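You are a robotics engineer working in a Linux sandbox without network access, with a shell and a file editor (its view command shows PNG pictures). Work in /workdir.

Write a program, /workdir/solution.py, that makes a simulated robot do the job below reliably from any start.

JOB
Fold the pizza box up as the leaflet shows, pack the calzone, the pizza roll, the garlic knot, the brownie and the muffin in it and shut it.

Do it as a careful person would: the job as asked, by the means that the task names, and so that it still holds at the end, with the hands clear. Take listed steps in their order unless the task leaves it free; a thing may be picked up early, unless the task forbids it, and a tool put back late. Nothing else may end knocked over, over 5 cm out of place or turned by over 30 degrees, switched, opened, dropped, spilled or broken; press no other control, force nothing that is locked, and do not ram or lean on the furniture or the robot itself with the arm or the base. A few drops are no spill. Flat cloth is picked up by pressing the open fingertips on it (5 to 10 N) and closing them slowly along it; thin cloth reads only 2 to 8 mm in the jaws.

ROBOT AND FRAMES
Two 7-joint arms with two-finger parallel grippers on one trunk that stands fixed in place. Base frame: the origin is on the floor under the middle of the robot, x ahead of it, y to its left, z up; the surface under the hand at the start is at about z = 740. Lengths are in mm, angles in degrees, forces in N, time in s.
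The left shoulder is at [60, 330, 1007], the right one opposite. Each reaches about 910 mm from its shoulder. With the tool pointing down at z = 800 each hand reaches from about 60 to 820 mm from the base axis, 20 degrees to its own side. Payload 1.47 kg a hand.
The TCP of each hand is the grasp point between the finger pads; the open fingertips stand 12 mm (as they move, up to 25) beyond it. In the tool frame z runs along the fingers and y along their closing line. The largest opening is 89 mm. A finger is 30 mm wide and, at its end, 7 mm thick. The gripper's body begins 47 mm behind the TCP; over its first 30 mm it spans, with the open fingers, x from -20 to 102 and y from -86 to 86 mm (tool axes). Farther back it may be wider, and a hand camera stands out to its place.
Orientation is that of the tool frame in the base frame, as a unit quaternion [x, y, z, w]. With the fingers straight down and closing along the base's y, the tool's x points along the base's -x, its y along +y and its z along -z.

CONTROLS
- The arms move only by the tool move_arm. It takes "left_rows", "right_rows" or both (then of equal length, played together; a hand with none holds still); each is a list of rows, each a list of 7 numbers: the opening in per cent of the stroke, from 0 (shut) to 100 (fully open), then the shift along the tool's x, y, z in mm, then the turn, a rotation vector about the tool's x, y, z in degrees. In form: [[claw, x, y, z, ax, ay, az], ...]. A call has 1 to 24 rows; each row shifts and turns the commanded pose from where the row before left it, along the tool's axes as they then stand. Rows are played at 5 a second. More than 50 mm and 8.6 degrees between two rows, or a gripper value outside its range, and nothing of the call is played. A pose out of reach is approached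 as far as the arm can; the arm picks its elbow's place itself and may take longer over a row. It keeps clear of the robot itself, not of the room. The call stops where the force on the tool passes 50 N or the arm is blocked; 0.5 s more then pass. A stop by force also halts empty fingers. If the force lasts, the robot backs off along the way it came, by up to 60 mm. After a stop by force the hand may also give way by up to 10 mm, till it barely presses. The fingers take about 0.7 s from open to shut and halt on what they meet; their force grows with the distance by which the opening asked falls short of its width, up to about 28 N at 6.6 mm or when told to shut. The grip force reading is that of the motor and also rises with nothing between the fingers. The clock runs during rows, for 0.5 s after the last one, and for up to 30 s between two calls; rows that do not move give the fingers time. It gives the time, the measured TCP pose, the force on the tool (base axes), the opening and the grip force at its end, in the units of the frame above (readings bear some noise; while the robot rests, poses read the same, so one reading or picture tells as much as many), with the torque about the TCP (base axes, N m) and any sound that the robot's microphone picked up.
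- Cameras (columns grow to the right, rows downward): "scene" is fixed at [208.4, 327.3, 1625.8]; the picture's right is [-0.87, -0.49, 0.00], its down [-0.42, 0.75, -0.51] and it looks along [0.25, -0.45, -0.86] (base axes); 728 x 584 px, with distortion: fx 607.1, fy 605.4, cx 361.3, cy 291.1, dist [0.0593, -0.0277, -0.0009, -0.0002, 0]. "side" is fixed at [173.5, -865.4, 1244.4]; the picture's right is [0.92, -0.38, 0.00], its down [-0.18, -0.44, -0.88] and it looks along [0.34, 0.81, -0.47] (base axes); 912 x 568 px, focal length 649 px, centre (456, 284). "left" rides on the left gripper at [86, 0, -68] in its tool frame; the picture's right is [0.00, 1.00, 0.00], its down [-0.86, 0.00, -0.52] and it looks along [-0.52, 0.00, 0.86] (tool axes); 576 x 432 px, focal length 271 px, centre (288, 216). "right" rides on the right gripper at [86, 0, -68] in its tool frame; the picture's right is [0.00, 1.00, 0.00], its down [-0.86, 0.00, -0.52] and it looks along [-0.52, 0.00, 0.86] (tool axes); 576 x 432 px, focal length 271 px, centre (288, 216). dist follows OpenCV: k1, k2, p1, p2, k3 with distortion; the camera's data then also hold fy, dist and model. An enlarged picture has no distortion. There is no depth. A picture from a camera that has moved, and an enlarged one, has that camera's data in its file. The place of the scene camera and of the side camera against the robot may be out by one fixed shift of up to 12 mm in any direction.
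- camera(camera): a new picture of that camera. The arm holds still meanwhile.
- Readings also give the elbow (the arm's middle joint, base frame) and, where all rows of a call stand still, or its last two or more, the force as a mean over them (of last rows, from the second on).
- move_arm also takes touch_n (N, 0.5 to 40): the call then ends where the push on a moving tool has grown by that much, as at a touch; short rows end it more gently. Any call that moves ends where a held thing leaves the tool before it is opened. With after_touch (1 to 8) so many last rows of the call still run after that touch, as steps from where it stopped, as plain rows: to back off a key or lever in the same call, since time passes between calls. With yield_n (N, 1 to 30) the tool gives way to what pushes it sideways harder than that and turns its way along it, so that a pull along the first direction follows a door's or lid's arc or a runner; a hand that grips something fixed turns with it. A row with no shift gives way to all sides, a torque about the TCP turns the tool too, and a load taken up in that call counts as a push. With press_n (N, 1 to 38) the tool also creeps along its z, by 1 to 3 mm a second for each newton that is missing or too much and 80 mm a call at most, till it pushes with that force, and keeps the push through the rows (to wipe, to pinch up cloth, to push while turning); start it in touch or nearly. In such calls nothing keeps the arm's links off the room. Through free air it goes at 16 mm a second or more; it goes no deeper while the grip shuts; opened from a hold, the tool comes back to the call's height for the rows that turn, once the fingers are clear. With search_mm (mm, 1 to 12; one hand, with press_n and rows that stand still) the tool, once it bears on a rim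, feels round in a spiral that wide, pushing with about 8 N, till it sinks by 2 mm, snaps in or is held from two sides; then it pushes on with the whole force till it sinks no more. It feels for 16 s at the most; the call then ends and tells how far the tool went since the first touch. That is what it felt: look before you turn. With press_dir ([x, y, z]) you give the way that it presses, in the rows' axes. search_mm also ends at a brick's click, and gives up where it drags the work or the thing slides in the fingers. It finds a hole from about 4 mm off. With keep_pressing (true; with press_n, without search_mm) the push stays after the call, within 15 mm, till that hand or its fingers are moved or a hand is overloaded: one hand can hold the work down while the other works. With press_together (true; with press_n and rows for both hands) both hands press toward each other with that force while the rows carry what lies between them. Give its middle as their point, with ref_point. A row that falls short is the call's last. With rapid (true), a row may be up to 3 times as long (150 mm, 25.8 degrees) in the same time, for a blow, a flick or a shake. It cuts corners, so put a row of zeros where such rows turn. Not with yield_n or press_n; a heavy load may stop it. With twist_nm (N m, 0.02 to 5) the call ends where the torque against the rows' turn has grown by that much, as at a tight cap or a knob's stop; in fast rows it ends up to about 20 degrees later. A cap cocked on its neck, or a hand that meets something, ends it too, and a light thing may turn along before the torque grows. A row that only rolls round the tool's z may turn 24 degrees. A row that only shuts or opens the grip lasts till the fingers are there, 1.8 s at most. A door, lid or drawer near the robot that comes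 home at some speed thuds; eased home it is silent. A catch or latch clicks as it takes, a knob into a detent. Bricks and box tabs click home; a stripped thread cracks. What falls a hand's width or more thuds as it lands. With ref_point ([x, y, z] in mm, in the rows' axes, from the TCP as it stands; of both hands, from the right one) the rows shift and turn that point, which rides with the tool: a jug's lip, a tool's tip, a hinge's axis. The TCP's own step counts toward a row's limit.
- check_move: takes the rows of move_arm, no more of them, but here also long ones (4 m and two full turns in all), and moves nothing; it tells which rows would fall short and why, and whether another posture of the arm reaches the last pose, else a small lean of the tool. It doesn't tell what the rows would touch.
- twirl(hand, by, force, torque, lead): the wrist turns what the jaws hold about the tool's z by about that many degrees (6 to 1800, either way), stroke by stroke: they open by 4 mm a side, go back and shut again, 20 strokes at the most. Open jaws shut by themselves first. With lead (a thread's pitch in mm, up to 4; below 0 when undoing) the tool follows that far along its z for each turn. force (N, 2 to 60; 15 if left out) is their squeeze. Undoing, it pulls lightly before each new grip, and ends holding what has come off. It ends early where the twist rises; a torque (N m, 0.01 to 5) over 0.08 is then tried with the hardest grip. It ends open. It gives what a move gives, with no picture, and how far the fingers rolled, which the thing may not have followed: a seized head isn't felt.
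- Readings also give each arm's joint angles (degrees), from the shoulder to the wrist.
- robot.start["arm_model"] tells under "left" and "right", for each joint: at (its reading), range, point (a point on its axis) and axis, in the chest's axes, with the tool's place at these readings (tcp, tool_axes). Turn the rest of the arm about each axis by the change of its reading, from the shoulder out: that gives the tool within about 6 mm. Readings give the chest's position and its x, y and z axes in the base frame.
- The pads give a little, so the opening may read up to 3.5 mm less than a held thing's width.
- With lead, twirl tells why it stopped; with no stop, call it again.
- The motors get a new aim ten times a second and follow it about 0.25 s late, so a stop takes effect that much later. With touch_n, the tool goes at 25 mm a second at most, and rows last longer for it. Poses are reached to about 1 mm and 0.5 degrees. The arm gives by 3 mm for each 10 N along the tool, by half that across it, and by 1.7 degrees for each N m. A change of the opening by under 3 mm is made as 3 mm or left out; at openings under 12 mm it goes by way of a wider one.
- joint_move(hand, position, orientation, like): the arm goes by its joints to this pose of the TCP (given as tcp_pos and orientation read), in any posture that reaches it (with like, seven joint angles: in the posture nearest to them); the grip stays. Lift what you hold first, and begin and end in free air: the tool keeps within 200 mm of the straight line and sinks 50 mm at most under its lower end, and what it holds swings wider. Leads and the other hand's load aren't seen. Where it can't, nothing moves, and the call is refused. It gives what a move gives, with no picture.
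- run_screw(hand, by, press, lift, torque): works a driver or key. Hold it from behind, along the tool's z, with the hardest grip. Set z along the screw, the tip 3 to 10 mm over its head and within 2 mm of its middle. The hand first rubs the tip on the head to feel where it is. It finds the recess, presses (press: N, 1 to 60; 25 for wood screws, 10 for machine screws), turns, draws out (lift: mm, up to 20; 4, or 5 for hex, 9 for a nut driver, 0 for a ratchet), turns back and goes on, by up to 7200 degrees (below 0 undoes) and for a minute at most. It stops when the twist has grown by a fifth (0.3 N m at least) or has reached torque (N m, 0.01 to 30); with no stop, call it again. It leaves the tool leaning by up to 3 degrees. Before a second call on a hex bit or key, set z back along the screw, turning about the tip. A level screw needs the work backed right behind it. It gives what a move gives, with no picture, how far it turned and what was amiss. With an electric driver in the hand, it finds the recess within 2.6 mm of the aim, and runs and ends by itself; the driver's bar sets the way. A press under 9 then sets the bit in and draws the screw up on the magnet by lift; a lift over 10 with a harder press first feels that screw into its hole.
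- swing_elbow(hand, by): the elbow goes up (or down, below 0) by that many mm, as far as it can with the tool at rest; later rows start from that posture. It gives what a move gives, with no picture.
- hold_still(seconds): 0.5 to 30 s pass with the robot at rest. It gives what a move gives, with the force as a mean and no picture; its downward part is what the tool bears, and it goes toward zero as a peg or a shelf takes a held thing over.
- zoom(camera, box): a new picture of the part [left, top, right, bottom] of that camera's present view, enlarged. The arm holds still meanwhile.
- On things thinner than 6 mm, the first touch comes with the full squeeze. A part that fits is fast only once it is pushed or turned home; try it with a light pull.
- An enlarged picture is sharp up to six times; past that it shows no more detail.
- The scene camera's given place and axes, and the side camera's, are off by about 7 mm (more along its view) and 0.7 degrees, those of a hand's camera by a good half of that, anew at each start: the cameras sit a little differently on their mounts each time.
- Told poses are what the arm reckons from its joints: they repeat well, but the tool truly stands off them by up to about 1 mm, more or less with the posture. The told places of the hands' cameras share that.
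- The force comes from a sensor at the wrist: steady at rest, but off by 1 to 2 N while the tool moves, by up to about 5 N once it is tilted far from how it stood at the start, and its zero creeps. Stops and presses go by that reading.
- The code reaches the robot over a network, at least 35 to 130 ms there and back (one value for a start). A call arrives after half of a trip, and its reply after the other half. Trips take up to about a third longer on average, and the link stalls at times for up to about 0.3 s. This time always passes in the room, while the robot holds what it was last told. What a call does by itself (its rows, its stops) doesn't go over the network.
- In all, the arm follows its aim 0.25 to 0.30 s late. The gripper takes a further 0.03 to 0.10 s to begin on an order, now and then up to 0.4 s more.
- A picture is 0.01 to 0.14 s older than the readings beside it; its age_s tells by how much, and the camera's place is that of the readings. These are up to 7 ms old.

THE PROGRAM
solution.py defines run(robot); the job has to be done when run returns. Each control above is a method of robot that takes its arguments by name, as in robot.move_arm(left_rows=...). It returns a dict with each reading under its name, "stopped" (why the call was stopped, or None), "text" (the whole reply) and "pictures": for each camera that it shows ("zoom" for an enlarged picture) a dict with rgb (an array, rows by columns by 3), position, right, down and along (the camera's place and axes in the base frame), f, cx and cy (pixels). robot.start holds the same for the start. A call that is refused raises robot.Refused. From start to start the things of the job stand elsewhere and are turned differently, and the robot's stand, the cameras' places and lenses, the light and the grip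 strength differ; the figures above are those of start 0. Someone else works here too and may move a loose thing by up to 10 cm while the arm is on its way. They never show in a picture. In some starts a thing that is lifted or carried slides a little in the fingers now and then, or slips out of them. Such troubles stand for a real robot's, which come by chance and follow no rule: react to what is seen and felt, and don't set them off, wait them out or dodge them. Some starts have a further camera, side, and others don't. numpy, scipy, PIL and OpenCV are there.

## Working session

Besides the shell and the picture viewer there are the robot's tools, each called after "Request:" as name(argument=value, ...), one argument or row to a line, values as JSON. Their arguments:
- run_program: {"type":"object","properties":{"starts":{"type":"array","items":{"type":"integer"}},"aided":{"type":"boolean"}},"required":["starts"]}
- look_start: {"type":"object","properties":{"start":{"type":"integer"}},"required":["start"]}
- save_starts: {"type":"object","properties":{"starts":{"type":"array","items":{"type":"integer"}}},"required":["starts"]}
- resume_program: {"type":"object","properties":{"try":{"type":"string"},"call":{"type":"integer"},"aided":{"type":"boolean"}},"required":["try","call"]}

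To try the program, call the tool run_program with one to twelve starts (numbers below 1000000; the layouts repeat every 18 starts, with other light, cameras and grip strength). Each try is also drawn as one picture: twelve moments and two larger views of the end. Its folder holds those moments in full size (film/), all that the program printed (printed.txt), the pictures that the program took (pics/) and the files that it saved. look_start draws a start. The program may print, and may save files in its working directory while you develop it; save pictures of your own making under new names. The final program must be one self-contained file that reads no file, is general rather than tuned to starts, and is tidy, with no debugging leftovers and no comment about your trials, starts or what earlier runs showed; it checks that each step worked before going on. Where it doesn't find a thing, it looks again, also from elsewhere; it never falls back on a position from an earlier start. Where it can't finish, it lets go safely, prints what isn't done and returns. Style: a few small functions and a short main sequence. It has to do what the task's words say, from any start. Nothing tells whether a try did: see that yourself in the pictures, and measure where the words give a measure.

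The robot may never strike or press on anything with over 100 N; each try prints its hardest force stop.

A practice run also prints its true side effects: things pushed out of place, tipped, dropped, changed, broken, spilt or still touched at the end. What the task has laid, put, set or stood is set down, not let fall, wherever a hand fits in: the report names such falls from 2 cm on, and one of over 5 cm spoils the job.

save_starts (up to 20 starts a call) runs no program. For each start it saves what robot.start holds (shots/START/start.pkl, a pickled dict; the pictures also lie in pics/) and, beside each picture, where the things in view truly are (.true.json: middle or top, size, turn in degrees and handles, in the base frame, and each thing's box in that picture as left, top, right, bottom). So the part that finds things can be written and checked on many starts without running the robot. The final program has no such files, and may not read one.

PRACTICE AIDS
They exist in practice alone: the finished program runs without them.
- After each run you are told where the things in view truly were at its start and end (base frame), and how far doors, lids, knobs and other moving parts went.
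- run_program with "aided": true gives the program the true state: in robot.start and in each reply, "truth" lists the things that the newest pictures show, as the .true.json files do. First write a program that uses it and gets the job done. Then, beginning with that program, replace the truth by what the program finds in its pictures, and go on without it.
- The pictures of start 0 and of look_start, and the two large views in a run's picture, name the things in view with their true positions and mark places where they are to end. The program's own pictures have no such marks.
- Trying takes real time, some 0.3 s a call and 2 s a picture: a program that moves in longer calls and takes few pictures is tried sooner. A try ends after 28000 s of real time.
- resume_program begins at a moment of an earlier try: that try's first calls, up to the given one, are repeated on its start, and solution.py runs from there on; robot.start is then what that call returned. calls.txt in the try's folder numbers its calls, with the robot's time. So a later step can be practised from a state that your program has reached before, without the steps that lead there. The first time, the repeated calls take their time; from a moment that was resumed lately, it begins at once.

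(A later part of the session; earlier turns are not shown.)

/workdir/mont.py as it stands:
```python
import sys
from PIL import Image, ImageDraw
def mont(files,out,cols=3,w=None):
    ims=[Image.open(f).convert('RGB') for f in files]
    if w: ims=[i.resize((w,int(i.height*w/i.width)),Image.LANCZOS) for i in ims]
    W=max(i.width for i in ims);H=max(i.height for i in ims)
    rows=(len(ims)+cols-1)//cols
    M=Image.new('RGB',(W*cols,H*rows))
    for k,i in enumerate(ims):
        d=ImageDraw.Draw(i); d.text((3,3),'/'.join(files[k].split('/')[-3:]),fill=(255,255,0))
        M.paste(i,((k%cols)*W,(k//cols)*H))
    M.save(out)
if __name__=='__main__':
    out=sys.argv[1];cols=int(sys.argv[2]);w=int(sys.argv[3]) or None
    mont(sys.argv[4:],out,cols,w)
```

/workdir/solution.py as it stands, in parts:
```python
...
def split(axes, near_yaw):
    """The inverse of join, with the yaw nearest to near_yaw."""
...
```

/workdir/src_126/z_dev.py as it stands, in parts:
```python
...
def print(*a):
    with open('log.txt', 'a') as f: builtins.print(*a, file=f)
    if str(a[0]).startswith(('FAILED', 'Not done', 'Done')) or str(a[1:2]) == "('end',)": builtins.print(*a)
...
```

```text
start 260: the program ran to its end; ended at 623 s after 308 calls; force stops 0; side effects: none; picture: runs/127_start260/film.png
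truly, at the start (base frame, mm): pizza box middle [516.0, -141.0, 741.0], turned 166.0 degrees; calzone middle [330.0, 195.0, 764.0], turned -92.0 degrees; pizza box inside top [516.0, -142.0, 743.0], turned 166.0 degrees; pizza roll middle [432.0, 194.0, 763.0], turned -92.0 degrees; garlic knot middle [534.0, 190.0, 763.0], turned -92.0 degrees; brownie middle [378.0, 124.0, 763.0], turned -92.0 degrees; muffin middle [480.0, 120.0, 766.0], turned -92.0 degrees; bread board middle [431.0, 158.0, 746.0], turned -92.0 degrees; pizza box right side middle [409.0, -115.0, 741.0], turned to 0.0 degrees (shut 90.0, open 0.0); pizza box right back ear middle [381.0, -226.0, 741.0], turned to 0.0 degrees (shut 90.0, open 0.0); pizza box right front ear middle [437.0, 0.0, 741.0], turned to -0.0 degrees (shut 90.0, open 0.0); pizza box back wall middle [489.0, -253.0, 741.0], turned to -0.0 degrees (shut 90.0, open 0.0); pizza box front wall middle [544.0, -28.0, 741.0], turned to -0.0 degrees (shut 90.0, open 0.0); pizza box inner wall middle [555.0, 20.0, 741.0], turned to 0.0 degrees (shut 90.0, open 0.0); dishtowel middle [677.0, 156.0, 768.0], its own corners [[634.0, 176.0, 741.0], [664.0, 237.0, 766.0], [632.0, 220.0, 768.0], [717.0, 38.0, 754.0]], 16% lying open; pizza box wall top middle [549.0, -4.0, 741.0], turned to 0.0 degrees (shut 90.0, open 0.0)
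truly, at the end (base frame, mm): pizza box middle [410.0, -75.0, 741.0], turned 174.0 degrees; calzone middle [411.0, -71.0, 755.0], turned 173.0 degrees; pizza box inside top [410.0, -77.0, 743.0], turned 174.0 degrees; pizza roll middle [366.0, -121.0, 754.0], turned -112.0 degrees; garlic knot middle [445.0, -131.0, 754.0], turned -110.0 degrees; brownie middle [376.0, -26.0, 754.0], turned -96.0 degrees; muffin middle [453.0, -33.0, 757.0], turned -113.0 degrees; pizza box wall top middle [421.0, 15.0, 785.0], turned to 74.8 degrees (shut 90.0, open 0.0); pizza box lid middle [410.0, -80.0, 782.0], turned to 90.8 degrees (shut 90.0, open 0.0); pizza box left back ear middle [465.0, -172.0, 763.0], turned to 91.0 degrees (shut 90.0, open 0.0); pizza box left lid wing middle [495.0, -87.0, 766.0], turned to 87.4 degrees (shut 90.0, open 0.0); pizza box left side middle [499.0, -85.0, 763.0], turned to 89.1 degrees (shut 90.0, open 0.0); pizza box inner wall middle [420.0, 11.0, 765.0], turned to 103.9 degrees (shut 90.0, open 0.0); pizza box lid flap middle [419.0, 4.0, 764.0], turned to 103.4 degrees (shut 90.0, open 0.0); pizza box front wall middle [421.0, 18.0, 763.0], turned to 89.6 degrees (shut 90.0, open 0.0); pizza box left front ear middle [482.0, 8.0, 763.0], turned to 89.6 degrees (shut 90.0, open 0.0)
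truly, parts that move: pizza box right side turns from 90 (shut) to 0 (open) degrees: 0 at the start, 0 to 137.1 on the way, 88.5 at the end; pizza box right back ear turns from 90 (shut) to 0 (open) degrees: 0 at the start, -3.9 to 157.4 on the way, 90 at the end; pizza box right front ear turns from 90 (shut) to 0 (open) degrees: -0 at the start, -3.7 to 158.9 on the way, 89.6 at the end; pizza box back wall turns from 90 (shut) to 0 (open) degrees: -0 at the start, -0.2 to 90.6 on the way, 90.6 at the end; pizza box front wall turns from 90 (shut) to 0 (open) degrees: -0 at the start, -0.3 to 90.7 on the way, 89.6 at the end; pizza box inner wall turns from 90 (shut) to 0 (open) degrees: 0 at the start, -4.4 to 128.8 on the way, 103.9 at the end; pizza box wall top turns from 90 (shut) to 0 (open) degrees: 0 at the start, 0 to 81 on the way, 74.8 at the end; pizza box lid flap turns from 90 (shut) to 0 (open) degrees: 0 at the start, 0 to 172 on the way, 103.4 at the end
Done: the box is folded, packed and shut.

start 261: the program ran to its end; ended at 687 s after 327 calls; force stops 0; side effects: none; picture: runs/127_start261/film.png
truly, at the start (base frame, mm): pizza box middle [476.0, -153.0, 741.0], turned 150.0 degrees; calzone middle [341.0, 186.0, 764.0], turned -85.0 degrees; pizza box inside top [475.0, -155.0, 743.0], turned 150.0 degrees; pizza roll middle [442.0, 198.0, 763.0], turned -85.0 degrees; garlic knot middle [543.0, 207.0, 763.0], turned -85.0 degrees; brownie middle [397.0, 122.0, 763.0], turned -85.0 degrees; muffin middle [499.0, 131.0, 766.0], turned -85.0 degrees; pizza box right side middle [381.0, -97.0, 741.0], turned to 0.0 degrees (shut 90.0, open 0.0); pizza box back wall middle [418.0, -253.0, 741.0], turned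 to -0.0 degrees (shut 90.0, open 0.0); pizza box right back ear middle [323.0, -196.0, 741.0], turned to 0.0 degrees (shut 90.0, open 0.0); pizza box left side middle [572.0, -209.0, 741.0], turned to 0.0 degrees (shut 90.0, open 0.0); pizza box front wall middle [535.0, -53.0, 741.0], turned to -0.0 degrees (shut 90.0, open 0.0); pizza box left back ear middle [513.0, -308.0, 741.0], turned to 0.0 degrees (shut 90.0, open 0.0); dishtowel middle [677.0, 156.0, 768.0], its own corners [[634.0, 176.0, 741.0], [664.0, 237.0, 766.0], [632.0, 220.0, 768.0], [717.0, 38.0, 754.0]], 16% lying open; pizza box right front ear middle [441.0, 4.0, 741.0], turned to -0.0 degrees (shut 90.0, open 0.0); pizza box wall top middle [548.0, -32.0, 741.0], turned to 0.0 degrees (shut 90.0, open 0.0)
truly, at the end (base frame, mm): pizza box middle [406.0, -75.0, 741.0], turned 174.0 degrees; calzone middle [403.0, -84.0, 755.0], turned -179.0 degrees; pizza box inside top [406.0, -77.0, 743.0], turned 174.0 degrees; pizza roll middle [370.0, -22.0, 754.0], turned -105.0 degrees; garlic knot middle [450.0, -34.0, 754.0], turned -109.0 degrees; brownie middle [440.0, -131.0, 754.0], turned -96.0 degrees; muffin middle [361.0, -123.0, 757.0], turned -106.0 degrees; pizza box wall top middle [415.0, 15.0, 785.0], turned to 74.1 degrees (shut 90.0, open 0.0); pizza box lid middle [406.0, -80.0, 782.0], turned to 90.8 degrees (shut 90.0, open 0.0); pizza box left back ear middle [462.0, -172.0, 763.0], turned to 90.4 degrees (shut 90.0, open 0.0); pizza box left lid wing middle [491.0, -86.0, 766.0], turned to 87.4 degrees (shut 90.0, open 0.0); pizza box left side middle [495.0, -84.0, 763.0], turned to 89.1 degrees (shut 90.0, open 0.0); pizza box inner wall middle [415.0, 12.0, 765.0], turned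 to 104.6 degrees (shut 90.0, open 0.0); pizza box lid flap middle [414.0, 4.0, 764.0], turned to 103.4 degrees (shut 90.0, open 0.0); pizza box front wall middle [415.0, 19.0, 763.0], turned to 89.6 degrees (shut 90.0, open 0.0); pizza box left front ear middle [477.0, 9.0, 763.0], turned to 89.6 degrees (shut 90.0, open 0.0)
truly, parts that move: pizza box right side turns from 90 (shut) to 0 (open) degrees: 0 at the start, 0 to 137.1 on the way, 88.4 at the end; pizza box back wall turns from 90 (shut) to 0 (open) degrees: -0 at the start, -0.5 to 90.6 on the way, 90.6 at the end; pizza box right back ear turns from 90 (shut) to 0 (open) degrees: 0 at the start, -3.9 to 158.9 on the way, 90.3 at the end; pizza box left side turns from 90 (shut) to 0 (open) degrees: 0 at the start, 0 to 136.4 on the way, 89.1 at the end; pizza box front wall turns from 90 (shut) to 0 (open) degrees: -0 at the start, -0.3 to 90.7 on the way, 89.6 at the end; pizza box left back ear turns from 90 (shut) to 0 (open) degrees: 0 at the start, -4.2 to 159.7 on the way, 90.4 at the end; pizza box right front ear turns from 90 (shut) to 0 (open) degrees: -0 at the start, -3.8 to 156.9 on the way, 89.6 at the end; pizza box wall top turns from 90 (shut) to 0 (open) degrees: 0 at the start, 0 to 80.6 on the way, 74.1 at the end
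Done: the box is folded, packed and shut.

start 262: the program ran to its end; ended at 651 s after 325 calls; force stops 0; side effects: none; picture: runs/127_start262/film.png
truly, at the start (base frame, mm): pizza box middle [467.0, -144.0, 741.0], turned 170.0 degrees; calzone middle [344.0, 189.0, 764.0], turned -90.0 degrees; pizza box inside top [466.0, -146.0, 743.0], turned 170.0 degrees; pizza roll middle [446.0, 191.0, 763.0], turned -90.0 degrees; garlic knot middle [548.0, 191.0, 763.0], turned -90.0 degrees; brownie middle [394.0, 120.0, 763.0], turned -90.0 degrees; muffin middle [496.0, 119.0, 766.0], turned -90.0 degrees; bread board middle [445.0, 155.0, 746.0], turned -90.0 degrees; pizza box back wall middle [446.0, -258.0, 741.0], turned to -0.0 degrees (shut 90.0, open 0.0); pizza box right side middle [358.0, -124.0, 741.0], turned to 0.0 degrees (shut 90.0, open 0.0); pizza box right back ear middle [337.0, -237.0, 741.0], turned to 0.0 degrees (shut 90.0, open 0.0); pizza box left side middle [575.0, -164.0, 741.0], turned to 0.0 degrees (shut 90.0, open 0.0); pizza box front wall middle [487.0, -30.0, 741.0], turned to -0.0 degrees (shut 90.0, open 0.0); pizza box inner wall middle [496.0, 18.0, 741.0], turned to 0.0 degrees (shut 90.0, open 0.0); pizza box left back ear middle [555.0, -277.0, 741.0], turned to 0.0 degrees (shut 90.0, open 0.0); pizza box right front ear middle [379.0, -8.0, 741.0], turned to -0.0 degrees (shut 90.0, open 0.0)
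truly, at the end (base frame, mm): pizza box middle [404.0, -78.0, 741.0], turned 173.0 degrees; calzone middle [405.0, -74.0, 755.0], turned 173.0 degrees; pizza box inside top [404.0, -79.0, 743.0], turned 173.0 degrees; pizza roll middle [359.0, -123.0, 754.0], turned -111.0 degrees; garlic knot middle [438.0, -130.0, 754.0], turned -112.0 degrees; brownie middle [368.0, -27.0, 754.0], turned -97.0 degrees; muffin middle [448.0, -33.0, 757.0], turned -111.0 degrees; pizza box wall top middle [415.0, 13.0, 785.0], turned to 76.7 degrees (shut 90.0, open 0.0); pizza box lid middle [404.0, -82.0, 781.0], turned to 91.7 degrees (shut 90.0, open 0.0); pizza box left back ear middle [458.0, -175.0, 763.0], turned to 90.2 degrees (shut 90.0, open 0.0); pizza box left lid wing middle [489.0, -90.0, 764.0], turned to 87.4 degrees (shut 90.0, open 0.0); pizza box left side middle [493.0, -88.0, 763.0], turned to 89.2 degrees (shut 90.0, open 0.0); pizza box inner wall middle [414.0, 9.0, 765.0], turned to 102.1 degrees (shut 90.0, open 0.0); pizza box lid flap middle [413.0, 1.0, 761.0], turned to 103.3 degrees (shut 90.0, open 0.0); pizza box front wall middle [415.0, 16.0, 763.0], turned to 89.5 degrees (shut 90.0, open 0.0); pizza box left front ear middle [477.0, 5.0, 763.0], turned to 89.6 degrees (shut 90.0, open 0.0)
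truly, parts that move: pizza box back wall turns from 90 (shut) to 0 (open) degrees: -0 at the start, -0.1 to 90.6 on the way, 90.6 at the end; pizza box right side turns from 90 (shut) to 0 (open) degrees: 0 at the start, 0 to 137.8 on the way, 88.6 at the end; pizza box right back ear turns from 90 (shut) to 0 (open) degrees: 0 at the start, -4.9 to 159.3 on the way, 90.3 at the end; pizza box left side turns from 90 (shut) to 0 (open) degrees: 0 at the start, 0 to 136 on the way, 89.2 at the end; pizza box front wall turns from 90 (shut) to 0 (open) degrees: -0 at the start, -0.3 to 90.7 on the way, 89.5 at the end; pizza box inner wall turns from 90 (shut) to 0 (open) degrees: 0 at the start, -3.7 to 128.3 on the way, 102.1 at the end; pizza box left back ear turns from 90 (shut) to 0 (open) degrees: 0 at the start, -3.4 to 159.6 on the way, 90.2 at the end; pizza box right front ear turns from 90 (shut) to 0 (open) degrees: -0 at the start, -4.7 to 156.6 on the way, 89.6 at the end
Done: the box is folded, packed and shut.

start 263: the program ran to its end; ended at 628 s after 307 calls; force stops 0; side effects: none; picture: runs/127_start263/film.png
truly, at the start (base frame, mm): pizza box middle [474.0, -133.0, 741.0], turned 159.0 degrees; calzone middle [303.0, 183.0, 764.0], turned -71.0 degrees; pizza box inside top [473.0, -134.0, 743.0], turned 159.0 degrees; pizza roll middle [398.0, 219.0, 763.0], turned -71.0 degrees; garlic knot middle [495.0, 252.0, 763.0], turned -71.0 degrees; brownie middle [373.0, 134.0, 763.0], turned -71.0 degrees; muffin middle [470.0, 167.0, 766.0], turned -71.0 degrees; pizza box right side middle [371.0, -93.0, 741.0], turned to 0.0 degrees (shut 90.0, open 0.0); bread board middle [410.0, 185.0, 746.0], turned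 -71.0 degrees; pizza box right back ear middle [330.0, -201.0, 741.0], turned to 0.0 degrees (shut 90.0, open 0.0); pizza box right front ear middle [413.0, 17.0, 741.0], turned to -0.0 degrees (shut 90.0, open 0.0); pizza box back wall middle [433.0, -241.0, 741.0], turned to -0.0 degrees (shut 90.0, open 0.0); pizza box front wall middle [515.0, -25.0, 741.0], turned to -0.0 degrees (shut 90.0, open 0.0); pizza box wall top middle [524.0, -1.0, 741.0], turned to 0.0 degrees (shut 90.0, open 0.0); pizza box inner wall middle [533.0, 22.0, 741.0], turned to 0.0 degrees (shut 90.0, open 0.0); pizza box left side middle [577.0, -172.0, 741.0], turned to 0.0 degrees (shut 90.0, open 0.0)
truly, at the end (base frame, mm): pizza box middle [414.0, -77.0, 741.0], turned 174.0 degrees; calzone middle [414.0, -75.0, 755.0], turned 173.0 degrees; pizza box inside top [414.0, -78.0, 743.0], turned 174.0 degrees; pizza roll middle [368.0, -124.0, 754.0], turned -92.0 degrees; garlic knot middle [446.0, -131.0, 754.0], turned -92.0 degrees; brownie middle [379.0, -29.0, 754.0], turned -96.0 degrees; muffin middle [458.0, -33.0, 757.0], turned -92.0 degrees; pizza box wall top middle [424.0, 14.0, 785.0], turned to 75.5 degrees (shut 90.0, open 0.0); pizza box lid middle [414.0, -81.0, 783.0], turned to 90.2 degrees (shut 90.0, open 0.0); pizza box left back ear middle [470.0, -174.0, 763.0], turned to 90.0 degrees (shut 90.0, open 0.0); pizza box left lid wing middle [499.0, -87.0, 767.0], turned to 87.3 degrees (shut 90.0, open 0.0); pizza box left side middle [503.0, -86.0, 763.0], turned to 89.0 degrees (shut 90.0, open 0.0); pizza box lid flap middle [423.0, 3.0, 765.0], turned to 103.4 degrees (shut 90.0, open 0.0); pizza box inner wall middle [423.0, 10.0, 765.0], turned to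 103.2 degrees (shut 90.0, open 0.0); pizza box front wall middle [424.0, 17.0, 763.0], turned to 89.5 degrees (shut 90.0, open 0.0); pizza box right front ear middle [362.0, 20.0, 763.0], turned to 89.6 degrees (shut 90.0, open 0.0)
truly, parts that move: pizza box right side turns from 90 (shut) to 0 (open) degrees: 0 at the start, 0 to 137.7 on the way, 88.5 at the end; pizza box right back ear turns from 90 (shut) to 0 (open) degrees: 0 at the start, -4.9 to 158.9 on the way, 90.2 at the end; pizza box right front ear turns from 90 (shut) to 0 (open) degrees: -0 at the start, -4.7 to 157.4 on the way, 89.6 at the end; pizza box back wall turns from 90 (shut) to 0 (open) degrees: -0 at the start, -0.3 to 90.4 on the way, 90.4 at the end; pizza box front wall turns from 90 (shut) to 0 (open) degrees: -0 at the start, -0.3 to 90.6 on the way, 89.5 at the end; pizza box wall top turns from 90 (shut) to 0 (open) degrees: 0 at the start, 0 to 81.5 on the way, 75.5 at the end; pizza box inner wall turns from 90 (shut) to 0 (open) degrees: 0 at the start, -4.1 to 127.5 on the way, 103.2 at the end; pizza box left side turns from 90 (shut) to 0 (open) degrees: 0 at the start, 0 to 136.3 on the way, 89 at the end
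Done: the box is folded, packed and shut.

start 264: the program ran to its end; ended at 629 s after 309 calls; force stops 0; side effects: none; picture: runs/127_start264/film.png
truly, at the start (base frame, mm): pizza box middle [486.0, -98.0, 741.0], turned 175.0 degrees; calzone middle [319.0, 189.0, 764.0], turned -85.0 degrees; pizza box inside top [486.0, -99.0, 743.0], turned 175.0 degrees; pizza roll middle [420.0, 201.0, 763.0], turned -85.0 degrees; garlic knot middle [522.0, 209.0, 763.0], turned -85.0 degrees; brownie middle [375.0, 125.0, 763.0], turned -85.0 degrees; muffin middle [477.0, 133.0, 766.0], turned -85.0 degrees; pizza box right side middle [376.0, -87.0, 741.0], turned to 0.0 degrees (shut 90.0, open 0.0); pizza box back wall middle [475.0, -213.0, 741.0], turned to -0.0 degrees (shut 90.0, open 0.0); pizza box right back ear middle [365.0, -202.0, 741.0], turned to 0.0 degrees (shut 90.0, open 0.0); pizza box front wall middle [497.0, 18.0, 741.0], turned to -0.0 degrees (shut 90.0, open 0.0); pizza box left side middle [596.0, -108.0, 741.0], turned to 0.0 degrees (shut 90.0, open 0.0); pizza box right front ear middle [387.0, 30.0, 741.0], turned to -0.0 degrees (shut 90.0, open 0.0); bread board middle [423.0, 165.0, 746.0], turned -85.0 degrees; pizza box wall top middle [499.0, 42.0, 741.0], turned to 0.0 degrees (shut 90.0, open 0.0); pizza box left back ear middle [585.0, -223.0, 741.0], turned to 0.0 degrees (shut 90.0, open 0.0)
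truly, at the end (base frame, mm): pizza box middle [410.0, -76.0, 741.0], turned 173.0 degrees; calzone middle [412.0, -72.0, 755.0], turned 173.0 degrees; pizza box inside top [410.0, -77.0, 743.0], turned 173.0 degrees; pizza roll middle [369.0, -122.0, 754.0], turned -106.0 degrees; garlic knot middle [447.0, -130.0, 754.0], turned -108.0 degrees; brownie middle [374.0, -27.0, 754.0], turned -97.0 degrees; muffin middle [456.0, -33.0, 757.0], turned -108.0 degrees; pizza box wall top middle [420.0, 15.0, 785.0], turned to 74.2 degrees (shut 90.0, open 0.0); pizza box lid middle [409.0, -80.0, 782.0], turned to 90.7 degrees (shut 90.0, open 0.0); pizza box left back ear middle [464.0, -172.0, 763.0], turned to 92.8 degrees (shut 90.0, open 0.0); pizza box left lid wing middle [494.0, -87.0, 766.0], turned to 87.4 degrees (shut 90.0, open 0.0); pizza box left side middle [499.0, -86.0, 763.0], turned to 89.2 degrees (shut 90.0, open 0.0); pizza box inner wall middle [420.0, 11.0, 765.0], turned to 104.5 degrees (shut 90.0, open 0.0); pizza box lid flap middle [419.0, 4.0, 764.0], turned to 103.4 degrees (shut 90.0, open 0.0); pizza box front wall middle [421.0, 18.0, 763.0], turned to 89.6 degrees (shut 90.0, open 0.0); pizza box left front ear middle [482.0, 8.0, 763.0], turned to 89.6 degrees (shut 90.0, open 0.0)
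truly, parts that move: pizza box right side turns from 90 (shut) to 0 (open) degrees: 0 at the start, 0 to 137.2 on the way, 88.4 at the end; pizza box back wall turns from 90 (shut) to 0 (open) degrees: -0 at the start, -0.1 to 90.6 on the way, 90.1 at the end; pizza box right back ear turns from 90 (shut) to 0 (open) degrees: 0 at the start, -4.1 to 154.5 on the way, 89.6 at the end; pizza box front wall turns from 90 (shut) to 0 (open) degrees: -0 at the start, -0.3 to 90.7 on the way, 89.6 at the end; pizza box left side turns from 90 (shut) to 0 (open) degrees: 0 at the start, 0 to 137.2 on the way, 89.2 at the end; pizza box right front ear turns from 90 (shut) to 0 (open) degrees: -0 at the start, -3.9 to 156 on the way, 89.6 at the end; pizza box wall top turns from 90 (shut) to 0 (open) degrees: 0 at the start, 0 to 80.8 on the way, 74.2 at the end; pizza box left back ear turns from 90 (shut) to 0 (open) degrees: 0 at the start, -5.8 to 163.8 on the way, 92.8 at the end
Done: the box is folded, packed and shut.

start 265: the program ran to its end; ended at 649 s after 304 calls; force stops 0; side effects: none; picture: runs/127_start265/film.png
truly, at the start (base frame, mm): pizza box middle [430.0, -129.0, 741.0], turned -161.0 degrees; calzone middle [334.0, 202.0, 764.0], turned -93.0 degrees; pizza box inside top [431.0, -131.0, 743.0], turned -161.0 degrees; pizza roll middle [436.0, 199.0, 763.0], turned -93.0 degrees; garlic knot middle [538.0, 193.0, 763.0], turned -93.0 degrees; brownie middle [381.0, 130.0, 763.0], turned -93.0 degrees; muffin middle [483.0, 124.0, 766.0], turned -93.0 degrees; bread board middle [434.0, 163.0, 746.0], turned -93.0 degrees; pizza box right side middle [325.0, -164.0, 741.0], turned to 0.0 degrees (shut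 90.0, open 0.0); pizza box front wall middle [393.0, -19.0, 741.0], turned to -0.0 degrees (shut 90.0, open 0.0); pizza box right front ear middle [288.0, -52.0, 741.0], turned to -0.0 degrees (shut 90.0, open 0.0); pizza box wall top middle [385.0, 4.0, 741.0], turned to 0.0 degrees (shut 90.0, open 0.0); pizza box inner wall middle [377.0, 28.0, 741.0], turned to 0.0 degrees (shut 90.0, open 0.0); dishtowel middle [677.0, 156.0, 768.0], its own corners [[634.0, 176.0, 741.0], [664.0, 237.0, 766.0], [632.0, 220.0, 768.0], [717.0, 38.0, 754.0]], 16% lying open; pizza box back wall middle [467.0, -239.0, 741.0], turned to -0.0 degrees (shut 90.0, open 0.0); pizza box left front ear middle [497.0, 18.0, 741.0], turned to -0.0 degrees (shut 90.0, open 0.0)
truly, at the end (base frame, mm): pizza box middle [412.0, -79.0, 741.0], turned 170.0 degrees; calzone middle [413.0, -77.0, 755.0], turned 170.0 degrees; pizza box inside top [412.0, -81.0, 743.0], turned 170.0 degrees; pizza roll middle [364.0, -121.0, 754.0], turned -119.0 degrees; garlic knot middle [442.0, -135.0, 754.0], turned -115.0 degrees; brownie middle [379.0, -28.0, 754.0], turned -101.0 degrees; muffin middle [459.0, -40.0, 757.0], turned -117.0 degrees; pizza box wall top middle [428.0, 10.0, 785.0], turned to 75.2 degrees (shut 90.0, open 0.0); pizza box left lid wing middle [496.0, -97.0, 765.0], turned to 87.4 degrees (shut 90.0, open 0.0); pizza box left side middle [500.0, -95.0, 763.0], turned to 89.1 degrees (shut 90.0, open 0.0); pizza box lid middle [411.0, -84.0, 782.0], turned to 91.3 degrees (shut 90.0, open 0.0); pizza box left back ear middle [460.0, -180.0, 763.0], turned to 90.2 degrees (shut 90.0, open 0.0); pizza box inner wall middle [428.0, 7.0, 765.0], turned to 103.5 degrees (shut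 90.0, open 0.0); pizza box lid flap middle [426.0, -1.0, 762.0], turned to 103.4 degrees (shut 90.0, open 0.0); pizza box front wall middle [429.0, 14.0, 763.0], turned to 89.6 degrees (shut 90.0, open 0.0); pizza box right front ear middle [367.0, 21.0, 763.0], turned to 89.6 degrees (shut 90.0, open 0.0)
truly, parts that move: pizza box right side turns from 90 (shut) to 0 (open) degrees: 0 at the start, 0 to 139.1 on the way, 89.1 at the end; pizza box front wall turns from 90 (shut) to 0 (open) degrees: -0 at the start, -0.3 to 90.7 on the way, 89.6 at the end; pizza box right front ear turns from 90 (shut) to 0 (open) degrees: -0 at the start, -6.8 to 156 on the way, 89.6 at the end; pizza box wall top turns from 90 (shut) to 0 (open) degrees: 0 at the start, 0 to 81.2 on the way, 75.2 at the end; pizza box inner wall turns from 90 (shut) to 0 (open) degrees: 0 at the start, -5.3 to 128.4 on the way, 103.5 at the end; pizza box back wall turns from 90 (shut) to 0 (open) degrees: -0 at the start, -0.1 to 87.9 on the way, 87.9 at the end; pizza box left front ear turns from 90 (shut) to 0 (open) degrees: -0 at the start, -3.1 to 158.8 on the way, 89.6 at the end; pizza box right lid wing turns from 90 (shut) to 0 (open) degrees: 0 at the start, -0.4 to 105 on the way, 87.4 at the end
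Done: the box is folded, packed and shut.

start 266: the program ran to its end; ended at 655 s after 307 calls; force stops 0; side effects: none; picture: runs/127_start266/film.png
truly, at the start (base frame, mm): pizza box middle [438.0, -112.0, 741.0], turned 158.0 degrees; calzone middle [317.0, 218.0, 764.0], turned -94.0 degrees; pizza box inside top [437.0, -114.0, 743.0], turned 158.0 degrees; pizza roll middle [419.0, 215.0, 763.0], turned -94.0 degrees; garlic knot middle [520.0, 209.0, 763.0], turned -94.0 degrees; brownie middle [363.0, 147.0, 763.0], turned -94.0 degrees; muffin middle [465.0, 140.0, 766.0], turned -94.0 degrees; pizza box left side middle [541.0, -154.0, 741.0], turned to 0.0 degrees (shut 90.0, open 0.0); pizza box front wall middle [482.0, -5.0, 741.0], turned to -0.0 degrees (shut 90.0, open 0.0); pizza box right side middle [335.0, -71.0, 741.0], turned to 0.0 degrees (shut 90.0, open 0.0); pizza box back wall middle [394.0, -220.0, 741.0], turned to -0.0 degrees (shut 90.0, open 0.0); pizza box wall top middle [491.0, 18.0, 741.0], turned to 0.0 degrees (shut 90.0, open 0.0); pizza box left front ear middle [585.0, -45.0, 741.0], turned to -0.0 degrees (shut 90.0, open 0.0); pizza box left back ear middle [497.0, -261.0, 741.0], turned to 0.0 degrees (shut 90.0, open 0.0); pizza box inner wall middle [500.0, 41.0, 741.0], turned to 0.0 degrees (shut 90.0, open 0.0); pizza box right front ear middle [380.0, 38.0, 741.0], turned to -0.0 degrees (shut 90.0, open 0.0)
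truly, at the end (base frame, mm): pizza box middle [408.0, -73.0, 741.0], turned 175.0 degrees; calzone middle [407.0, -70.0, 755.0], turned 174.0 degrees; pizza box inside top [407.0, -75.0, 743.0], turned 175.0 degrees; pizza roll middle [363.0, -118.0, 754.0], turned -113.0 degrees; garlic knot middle [442.0, -127.0, 754.0], turned -111.0 degrees; brownie middle [451.0, -31.0, 754.0], turned -96.0 degrees; muffin middle [372.0, -21.0, 757.0], turned -113.0 degrees; pizza box wall top middle [416.0, 17.0, 785.0], turned to 74.7 degrees (shut 90.0, open 0.0); pizza box lid middle [407.0, -78.0, 782.0], turned to 91.2 degrees (shut 90.0, open 0.0); pizza box left back ear middle [464.0, -170.0, 763.0], turned to 89.9 degrees (shut 90.0, open 0.0); pizza box left lid wing middle [492.0, -84.0, 765.0], turned to 87.4 degrees (shut 90.0, open 0.0); pizza box left side middle [496.0, -82.0, 763.0], turned to 89.1 degrees (shut 90.0, open 0.0); pizza box inner wall middle [416.0, 14.0, 765.0], turned to 104.1 degrees (shut 90.0, open 0.0); pizza box lid flap middle [415.0, 6.0, 763.0], turned to 103.4 degrees (shut 90.0, open 0.0); pizza box front wall middle [417.0, 21.0, 763.0], turned to 89.6 degrees (shut 90.0, open 0.0); pizza box left front ear middle [478.0, 11.0, 763.0], turned to 89.6 degrees (shut 90.0, open 0.0)
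truly, parts that move: pizza box left side turns from 90 (shut) to 0 (open) degrees: 0 at the start, 0 to 136.9 on the way, 89.1 at the end; pizza box front wall turns from 90 (shut) to 0 (open) degrees: -0 at the start, -0.3 to 90.7 on the way, 89.6 at the end; pizza box right side turns from 90 (shut) to 0 (open) degrees: 0 at the start, 0 to 137.2 on the way, 88.5 at the end; pizza box back wall turns from 90 (shut) to 0 (open) degrees: -0 at the start, -0.1 to 90.6 on the way, 90.6 at the end; pizza box wall top turns from 90 (shut) to 0 (open) degrees: 0 at the start, 0 to 80.9 on the way, 74.7 at the end; pizza box left front ear turns from 90 (shut) to 0 (open) degrees: -0 at the start, -5.2 to 158.9 on the way, 89.6 at the end; pizza box left back ear turns from 90 (shut) to 0 (open) degrees: 0 at the start, -5.2 to 158 on the way, 89.9 at the end; pizza box inner wall turns from 90 (shut) to 0 (open) degrees: 0 at the start, -3.6 to 131.5 on the way, 104.1 at the end
Done: the box is folded, packed and shut.

start 267: the program ran to its end; ended at 668 s after 315 calls; force stops 0; side effects: none; picture: runs/127_start267/film.png
truly, at the start (base frame, mm): pizza box middle [364.0, -138.0, 741.0], turned 165.0 degrees; calzone middle [302.0, 192.0, 764.0], turned -85.0 degrees; pizza box inside top [363.0, -140.0, 743.0], turned 165.0 degrees; pizza roll middle [403.0, 204.0, 763.0], turned -85.0 degrees; garlic knot middle [505.0, 212.0, 763.0], turned -85.0 degrees; brownie middle [359.0, 128.0, 763.0], turned -85.0 degrees; muffin middle [460.0, 136.0, 766.0], turned -85.0 degrees; pizza box left side middle [471.0, -166.0, 741.0], turned to 0.0 degrees (shut 90.0, open 0.0); pizza box left front ear middle [501.0, -52.0, 741.0],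 turned to -0.0 degrees (shut 90.0, open 0.0); pizza box front wall middle [393.0, -26.0, 741.0], turned to -0.0 degrees (shut 90.0, open 0.0); pizza box wall top middle [400.0, -2.0, 741.0], turned to -0.0 degrees (shut 90.0, open 0.0); pizza box inner wall middle [406.0, 22.0, 741.0], turned to 0.0 degrees (shut 90.0, open 0.0); dishtowel middle [677.0, 156.0, 768.0], its own corners [[634.0, 176.0, 741.0], [664.0, 237.0, 766.0], [632.0, 220.0, 768.0], [717.0, 38.0, 754.0]], 16% lying open; pizza box left back ear middle [441.0, -277.0, 741.0], turned to 0.0 degrees (shut 90.0, open 0.0); pizza box back wall middle [335.0, -250.0, 741.0], turned to -0.0 degrees (shut 90.0, open 0.0); pizza box right side middle [257.0, -110.0, 741.0], turned to 0.0 degrees (shut 90.0, open 0.0)
truly, at the end (base frame, mm): pizza box middle [413.0, -75.0, 741.0], turned 173.0 degrees; calzone middle [412.0, -73.0, 755.0], turned 174.0 degrees; pizza box inside top [413.0, -76.0, 743.0], turned 173.0 degrees; pizza roll middle [365.0, -118.0, 754.0], turned -106.0 degrees; garlic knot middle [446.0, -128.0, 754.0], turned -108.0 degrees; brownie middle [376.0, -26.0, 754.0], turned -96.0 degrees; muffin middle [456.0, -33.0, 757.0], turned -107.0 degrees; pizza box wall top middle [423.0, 16.0, 785.0], turned to 74.2 degrees (shut 90.0, open 0.0); pizza box lid middle [412.0, -79.0, 782.0], turned to 91.3 degrees (shut 90.0, open 0.0); pizza box left back ear middle [467.0, -172.0, 763.0], turned to 89.9 degrees (shut 90.0, open 0.0); pizza box left lid wing middle [497.0, -87.0, 765.0], turned to 87.4 degrees (shut 90.0, open 0.0); pizza box left side middle [501.0, -85.0, 763.0], turned to 89.1 degrees (shut 90.0, open 0.0); pizza box inner wall middle [423.0, 12.0, 765.0], turned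 to 104.5 degrees (shut 90.0, open 0.0); pizza box lid flap middle [422.0, 4.0, 762.0], turned to 103.4 degrees (shut 90.0, open 0.0); pizza box front wall middle [424.0, 19.0, 763.0], turned to 89.6 degrees (shut 90.0, open 0.0); pizza box left front ear middle [485.0, 8.0, 763.0], turned to 89.6 degrees (shut 90.0, open 0.0)
truly, parts that move: pizza box left side turns from 90 (shut) to 0 (open) degrees: 0 at the start, 0 to 135.1 on the way, 89.1 at the end; pizza box left front ear turns from 90 (shut) to 0 (open) degrees: -0 at the start, -1.7 to 159.3 on the way, 89.6 at the end; pizza box front wall turns from 90 (shut) to 0 (open) degrees: -0 at the start, -0.3 to 90.7 on the way, 89.6 at the end; pizza box wall top turns from 90 (shut) to 0 (open) degrees: -0 at the start, -0 to 80.8 on the way, 74.2 at the end; pizza box inner wall turns from 90 (shut) to 0 (open) degrees: 0 at the start, -4.1 to 128.8 on the way, 104.5 at the end; pizza box left back ear turns from 90 (shut) to 0 (open) degrees: 0 at the start, -1.7 to 158.9 on the way, 89.9 at the end; pizza box back wall turns from 90 (shut) to 0 (open) degrees: -0 at the start, -0.1 to 90.6 on the way, 89.4 at the end; pizza box right side turns from 90 (shut) to 0 (open) degrees: 0 at the start, -0.1 to 138.6 on the way, 88.4 at the end
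Done: the box is folded, packed and shut.

start 274: the program ran to its end; ended at 653 s after 311 calls; force stops 0; side effects: none; picture: runs/127_start274/film.png
truly, at the start (base frame, mm): pizza box middle [351.0, -175.0, 741.0], turned -179.0 degrees; calzone middle [315.0, 192.0, 764.0], turned -89.0 degrees; pizza box inside top [351.0, -176.0, 743.0], turned -179.0 degrees; pizza roll middle [417.0, 196.0, 763.0], turned -89.0 degrees; garlic knot middle [519.0, 197.0, 763.0], turned -89.0 degrees; brownie middle [367.0, 123.0, 763.0], turned -89.0 degrees; muffin middle [469.0, 124.0, 766.0], turned -89.0 degrees; bread board middle [417.0, 160.0, 746.0], turned -89.0 degrees; pizza box front wall middle [349.0, -59.0, 741.0], turned to -0.0 degrees (shut 90.0, open 0.0); pizza box wall top middle [348.0, -34.0, 741.0], turned to 0.0 degrees (shut 90.0, open 0.0); pizza box inner wall middle [348.0, -10.0, 741.0], turned to 0.0 degrees (shut 90.0, open 0.0); pizza box left front ear middle [459.0, -55.0, 741.0], turned to -0.0 degrees (shut 90.0, open 0.0); dishtowel middle [677.0, 156.0, 768.0], its own corners [[634.0, 176.0, 741.0], [664.0, 237.0, 766.0], [632.0, 220.0, 768.0], [717.0, 38.0, 754.0]], 16% lying open; pizza box left side middle [462.0, -172.0, 741.0], turned to 0.0 degrees (shut 90.0, open 0.0); pizza box right front ear middle [238.0, -59.0, 741.0], turned to -0.0 degrees (shut 90.0, open 0.0); pizza box right side middle [240.0, -177.0, 741.0], turned to 0.0 degrees (shut 90.0, open 0.0)
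truly, at the end (base frame, mm): pizza box middle [413.0, -75.0, 741.0], turned 175.0 degrees; calzone middle [413.0, -72.0, 755.0], turned 176.0 degrees; pizza box inside top [413.0, -77.0, 743.0], turned 175.0 degrees; pizza roll middle [370.0, -122.0, 754.0], turned -108.0 degrees; garlic knot middle [446.0, -126.0, 754.0], turned -110.0 degrees; brownie middle [376.0, -27.0, 754.0], turned -95.0 degrees; muffin middle [455.0, -31.0, 757.0], turned -109.0 degrees; pizza box wall top middle [421.0, 16.0, 785.0], turned to 75.2 degrees (shut 90.0, open 0.0); pizza box lid middle [413.0, -80.0, 782.0], turned to 90.9 degrees (shut 90.0, open 0.0); pizza box left back ear middle [470.0, -171.0, 763.0], turned to 90.3 degrees (shut 90.0, open 0.0); pizza box left lid wing middle [498.0, -85.0, 766.0], turned to 87.4 degrees (shut 90.0, open 0.0); pizza box left side middle [502.0, -83.0, 763.0], turned to 89.1 degrees (shut 90.0, open 0.0); pizza box lid flap middle [420.0, 4.0, 764.0], turned to 103.4 degrees (shut 90.0, open 0.0); pizza box inner wall middle [421.0, 12.0, 765.0], turned to 103.6 degrees (shut 90.0, open 0.0); pizza box front wall middle [422.0, 19.0, 763.0], turned to 89.6 degrees (shut 90.0, open 0.0); pizza box left front ear middle [483.0, 10.0, 763.0], turned to 89.6 degrees (shut 90.0, open 0.0)
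truly, parts that move: pizza box front wall turns from 90 (shut) to 0 (open) degrees: -0 at the start, -0.3 to 90.7 on the way, 89.6 at the end; pizza box wall top turns from 90 (shut) to 0 (open) degrees: 0 at the start, 0 to 81.2 on the way, 75.2 at the end; pizza box inner wall turns from 90 (shut) to 0 (open) degrees: 0 at the start, -3.6 to 129.3 on the way, 103.6 at the end; pizza box left front ear turns from 90 (shut) to 0 (open) degrees: -0 at the start, -2.7 to 157.8 on the way, 89.6 at the end; pizza box left side turns from 90 (shut) to 0 (open) degrees: 0 at the start, 0 to 135.7 on the way, 89.1 at the end; pizza box right front ear turns from 90 (shut) to 0 (open) degrees: -0 at the start, -4.5 to 155.8 on the way, 89.6 at the end; pizza box right side turns from 90 (shut) to 0 (open) degrees: 0 at the start, 0 to 137.6 on the way, 88.5 at the end; pizza box lid turns from 90 (shut) to 0 (open) degrees: 0 at the start, -1.8 to 90.9 on the way, 90.9 at the end
Done: the box is folded, packed and shut.
```

```bash
cd /workdir; cmp solution.py final_126.py && cmp solution.py runs/127_start274/solution.py && echo same
python3 - <<'P'
import glob
for d in sorted(glob.glob('runs/12[67]_*')):
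    L=[l.split() for l in open(d+'/calls.txt')]
    names=[l[3] for l in L if len(l)>3]
    J=[i for i,n in enumerate(names) if n=='joint_move']
    segs=[b-a for a,b in zip(J[2:],J[3:]+[len(names)])]
    print(d[-3:],len(names),segs,'|',open(d+'/printed.txt').read().strip()[:50])
P
ls runs/127_start261/pics runs/126_start248/pics | head -80
```

```text
same
245 345 [181, 19, 19, 19, 20, 19, 25, 33] | Done: the box is folded, packed and shut.
246 304 [162, 19, 19, 19, 18, 24, 33] | Done: the box is folded, packed and shut.
247 336 [169, 19, 20, 19, 24, 18, 24, 33] | Done: the box is folded, packed and shut.
248 346 [165, 20, 19, 19, 19, 19, 18, 24, 33] | Done: the box is folded, packed and shut.
249 309 [167, 19, 19, 19, 18, 24, 33] | Done: the box is folded, packed and shut.
250 317 [169, 24, 19, 19, 18, 24, 34] | Done: the box is folded, packed and shut.
251 306 [164, 19, 19, 19, 18, 24, 33] | Done: the box is folded, packed and shut.
252 310 [168, 19, 19, 19, 18, 24, 33] | Done: the box is folded, packed and shut.
253 311 [164, 24, 19, 19, 18, 24, 33] | Done: the box is folded, packed and shut.
254 309 [129, 38, 19, 19, 19, 18, 24, 33] | Done: the box is folded, packed and shut.
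255 308 [165, 19, 19, 19, 18, 25, 33] | Done: the box is folded, packed and shut.
256 309 [167, 19, 19, 19, 18, 24, 33] | Done: the box is folded, packed and shut.
257 311 [168, 19, 19, 19, 18, 24, 34] | Done: the box is folded, packed and shut.
258 307 [164, 19, 19, 19, 19, 24, 33] | Done: the box is folded, packed and shut.
259 312 [164, 24, 19, 19, 18, 24, 34] | Done: the box is folded, packed and shut.
260 308 [128, 38, 19, 19, 19, 18, 24, 33] | Done: the box is folded, packed and shut.
261 327 [128, 38, 19, 18, 19, 19, 18, 25, 33] | Done: the box is folded, packed and shut.
262 325 [163, 19, 19, 20, 19, 18, 24, 33] | Done: the box is folded, packed and shut.
263 307 [165, 19, 19, 19, 18, 24, 33] | Done: the box is folded, packed and shut.
264 309 [166, 19, 19, 19, 18, 25, 33] | Done: the box is folded, packed and shut.
265 304 [162, 19, 19, 19, 18, 24, 33] | Done: the box is folded, packed and shut.
266 307 [165, 19, 19, 19, 18, 24, 33] | Done: the box is folded, packed and shut.
267 315 [165, 24, 21, 19, 18, 25, 33] | Done: the box is folded, packed and shut.
274 311 [169, 19, 19, 19, 18, 24, 33] | Done: the box is folded, packed and shut.
runs/126_start248/pics:
000_left.json
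000_left.png
000_right.json
000_right.png
000_scene.json
000_scene.png
000_side.json
000_side.png
005_left.json
005_left.png
009_left.json
009_left.png
012_left.json
012_left.png
019_left.json
019_left.png
045_left.json
045_left.png
097_left.json
097_left.png
116_left.json
116_left.png
170_left.json
170_left.png
210_left.json
210_left.png
213_left.json
213_left.png
216_left.json
216_left.png
232_left.json
232_left.png
235_left.json
235_left.png
238_left.json
238_left.png
253_left.json
253_left.png
256_left.json
256_left.png
258_left.json
258_left.png
273_left.json
273_left.png
277_left.json
277_left.png
279_left.json
279_left.png
294_left.json
294_left.png
297_left.json
297_left.png
299_left.json
299_left.png
314_left.json
314_left.png
317_left.json
317_left.png
319_left.json
319_left.png
333_left.json
333_left.png
336_left.json
336_left.png
339_left.json
339_left.png
352_left.json
352_left.png
354_left.json
354_left.png

runs/127_start261/pics:
000_left.json
000_left.png
000_right.json
000_right.png
000_scene.json
000_scene.png
000_side.json
```

```bash
cd /workdir && for r in 127_start261 126_start248 126_start247 126_start245 127_start262; do ls runs/$r/pics/*_left.png | awk -F/ '{n=substr($NF,1,3)+0; if(n>165) print}' > /tmp/l_$r.txt; wc -l < /tmp/l_$r.txt; done; python3 mont.py v/a.png 7 220 $(cat /tmp/l_127_start261.txt); python3 mont.py v/b.png 7 220 $(cat /tmp/l_126_start248.txt); python3 mont.py v/c.png 7 220 $(cat /tmp/l_126_start247.txt)
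```

```text
21
24
23
21
21
```

View /workdir/v/a.png

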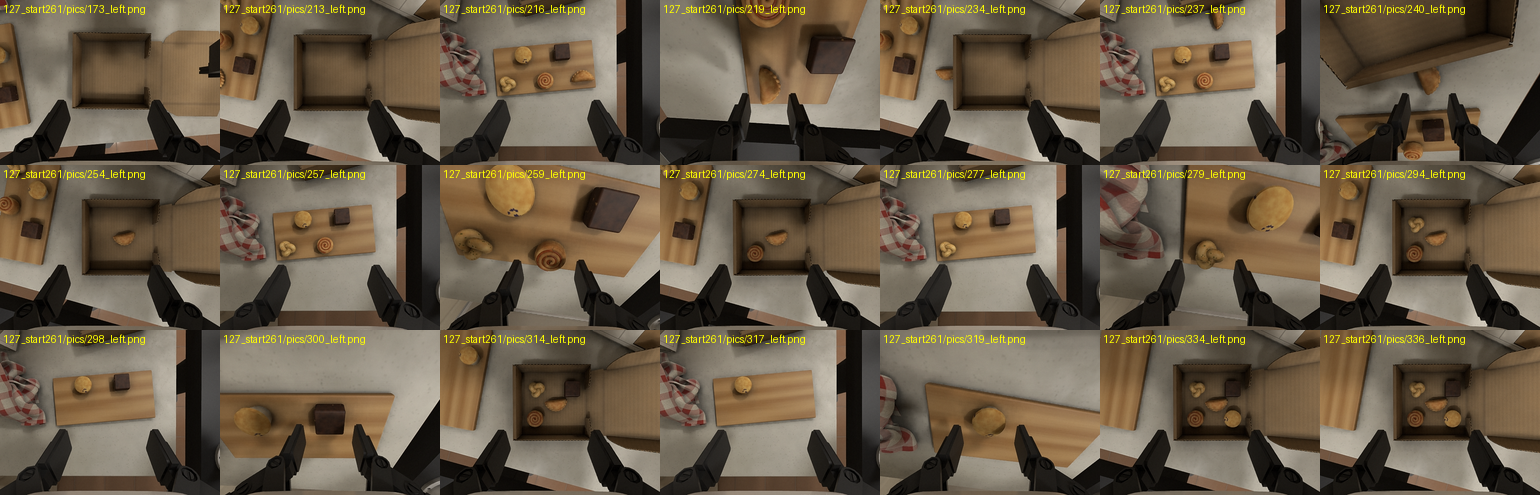

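View /workdir/v/b.png

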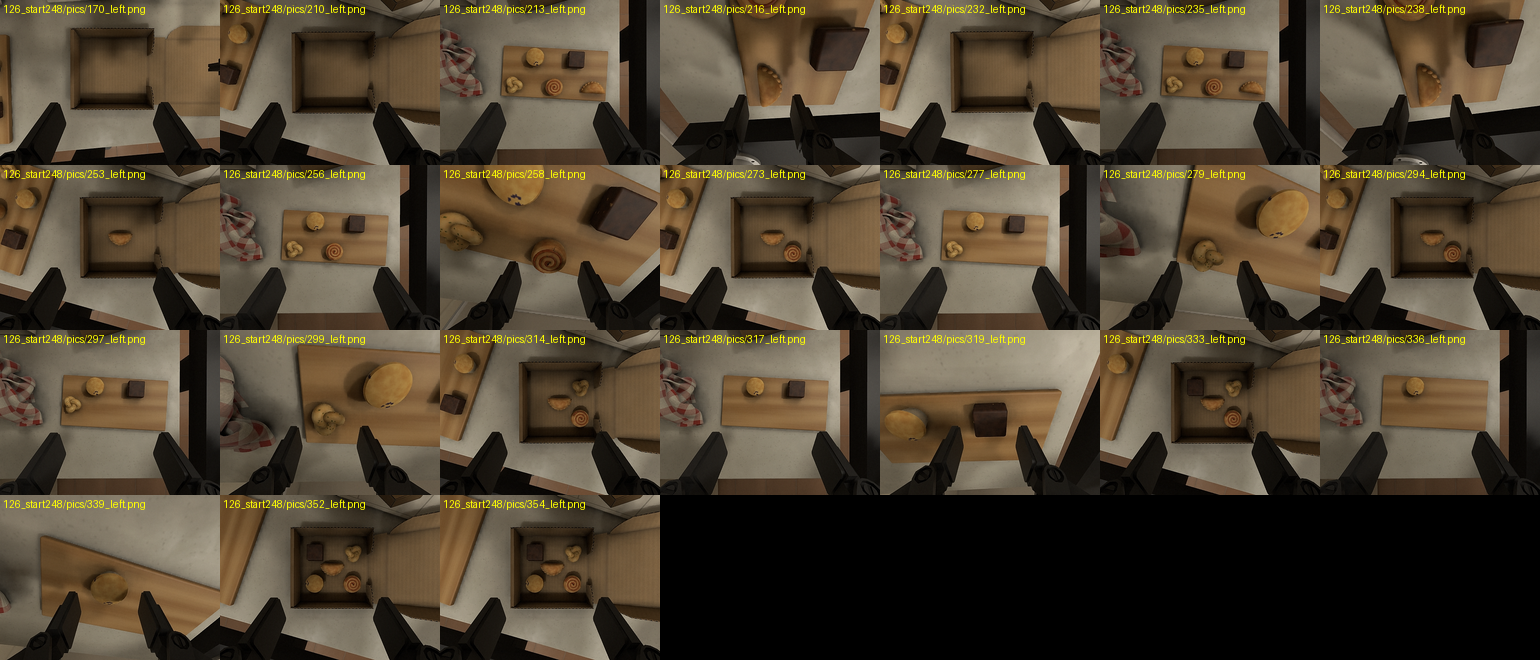

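```bash
cd /workdir && python3 mont.py v/a.png 11 140 $(cat /tmp/l_126_start245.txt) $(head -1 /tmp/l_126_start245.txt) $(cat /tmp/l_127_start262.txt) $(head -1 /tmp/l_127_start262.txt) $(cat /tmp/l_126_start247.txt); for r in 126_start250 126_start253 127_start259 127_start267; do ls runs/$r/pics/*_left.png | awk -F/ '{n=substr($NF,1,3)+0; if(n>200) print}' | head -8 ; done > /tmp/l.txt; python3 mont.py v/b.png 8 190 $(cat /tmp/l.txt); sed -n 1,400p runs/126_start245/calls.txt | awk '$4=="camera"{printf "%s ", $1}'; echo; awk '$4=="camera"{printf "%s ", $1}' runs/126_start246/calls.txt
```

```text
4 7 9 15 35 91 107 155 190 193 195 209 212 214 228 231 233 247 250 252 267 270 272 286 289 291 305 307 
4 7 9 15 35 76 92 136 171 174 176 190 193 195 209 212 214 228 231 233 246 249 251 264 266 
```

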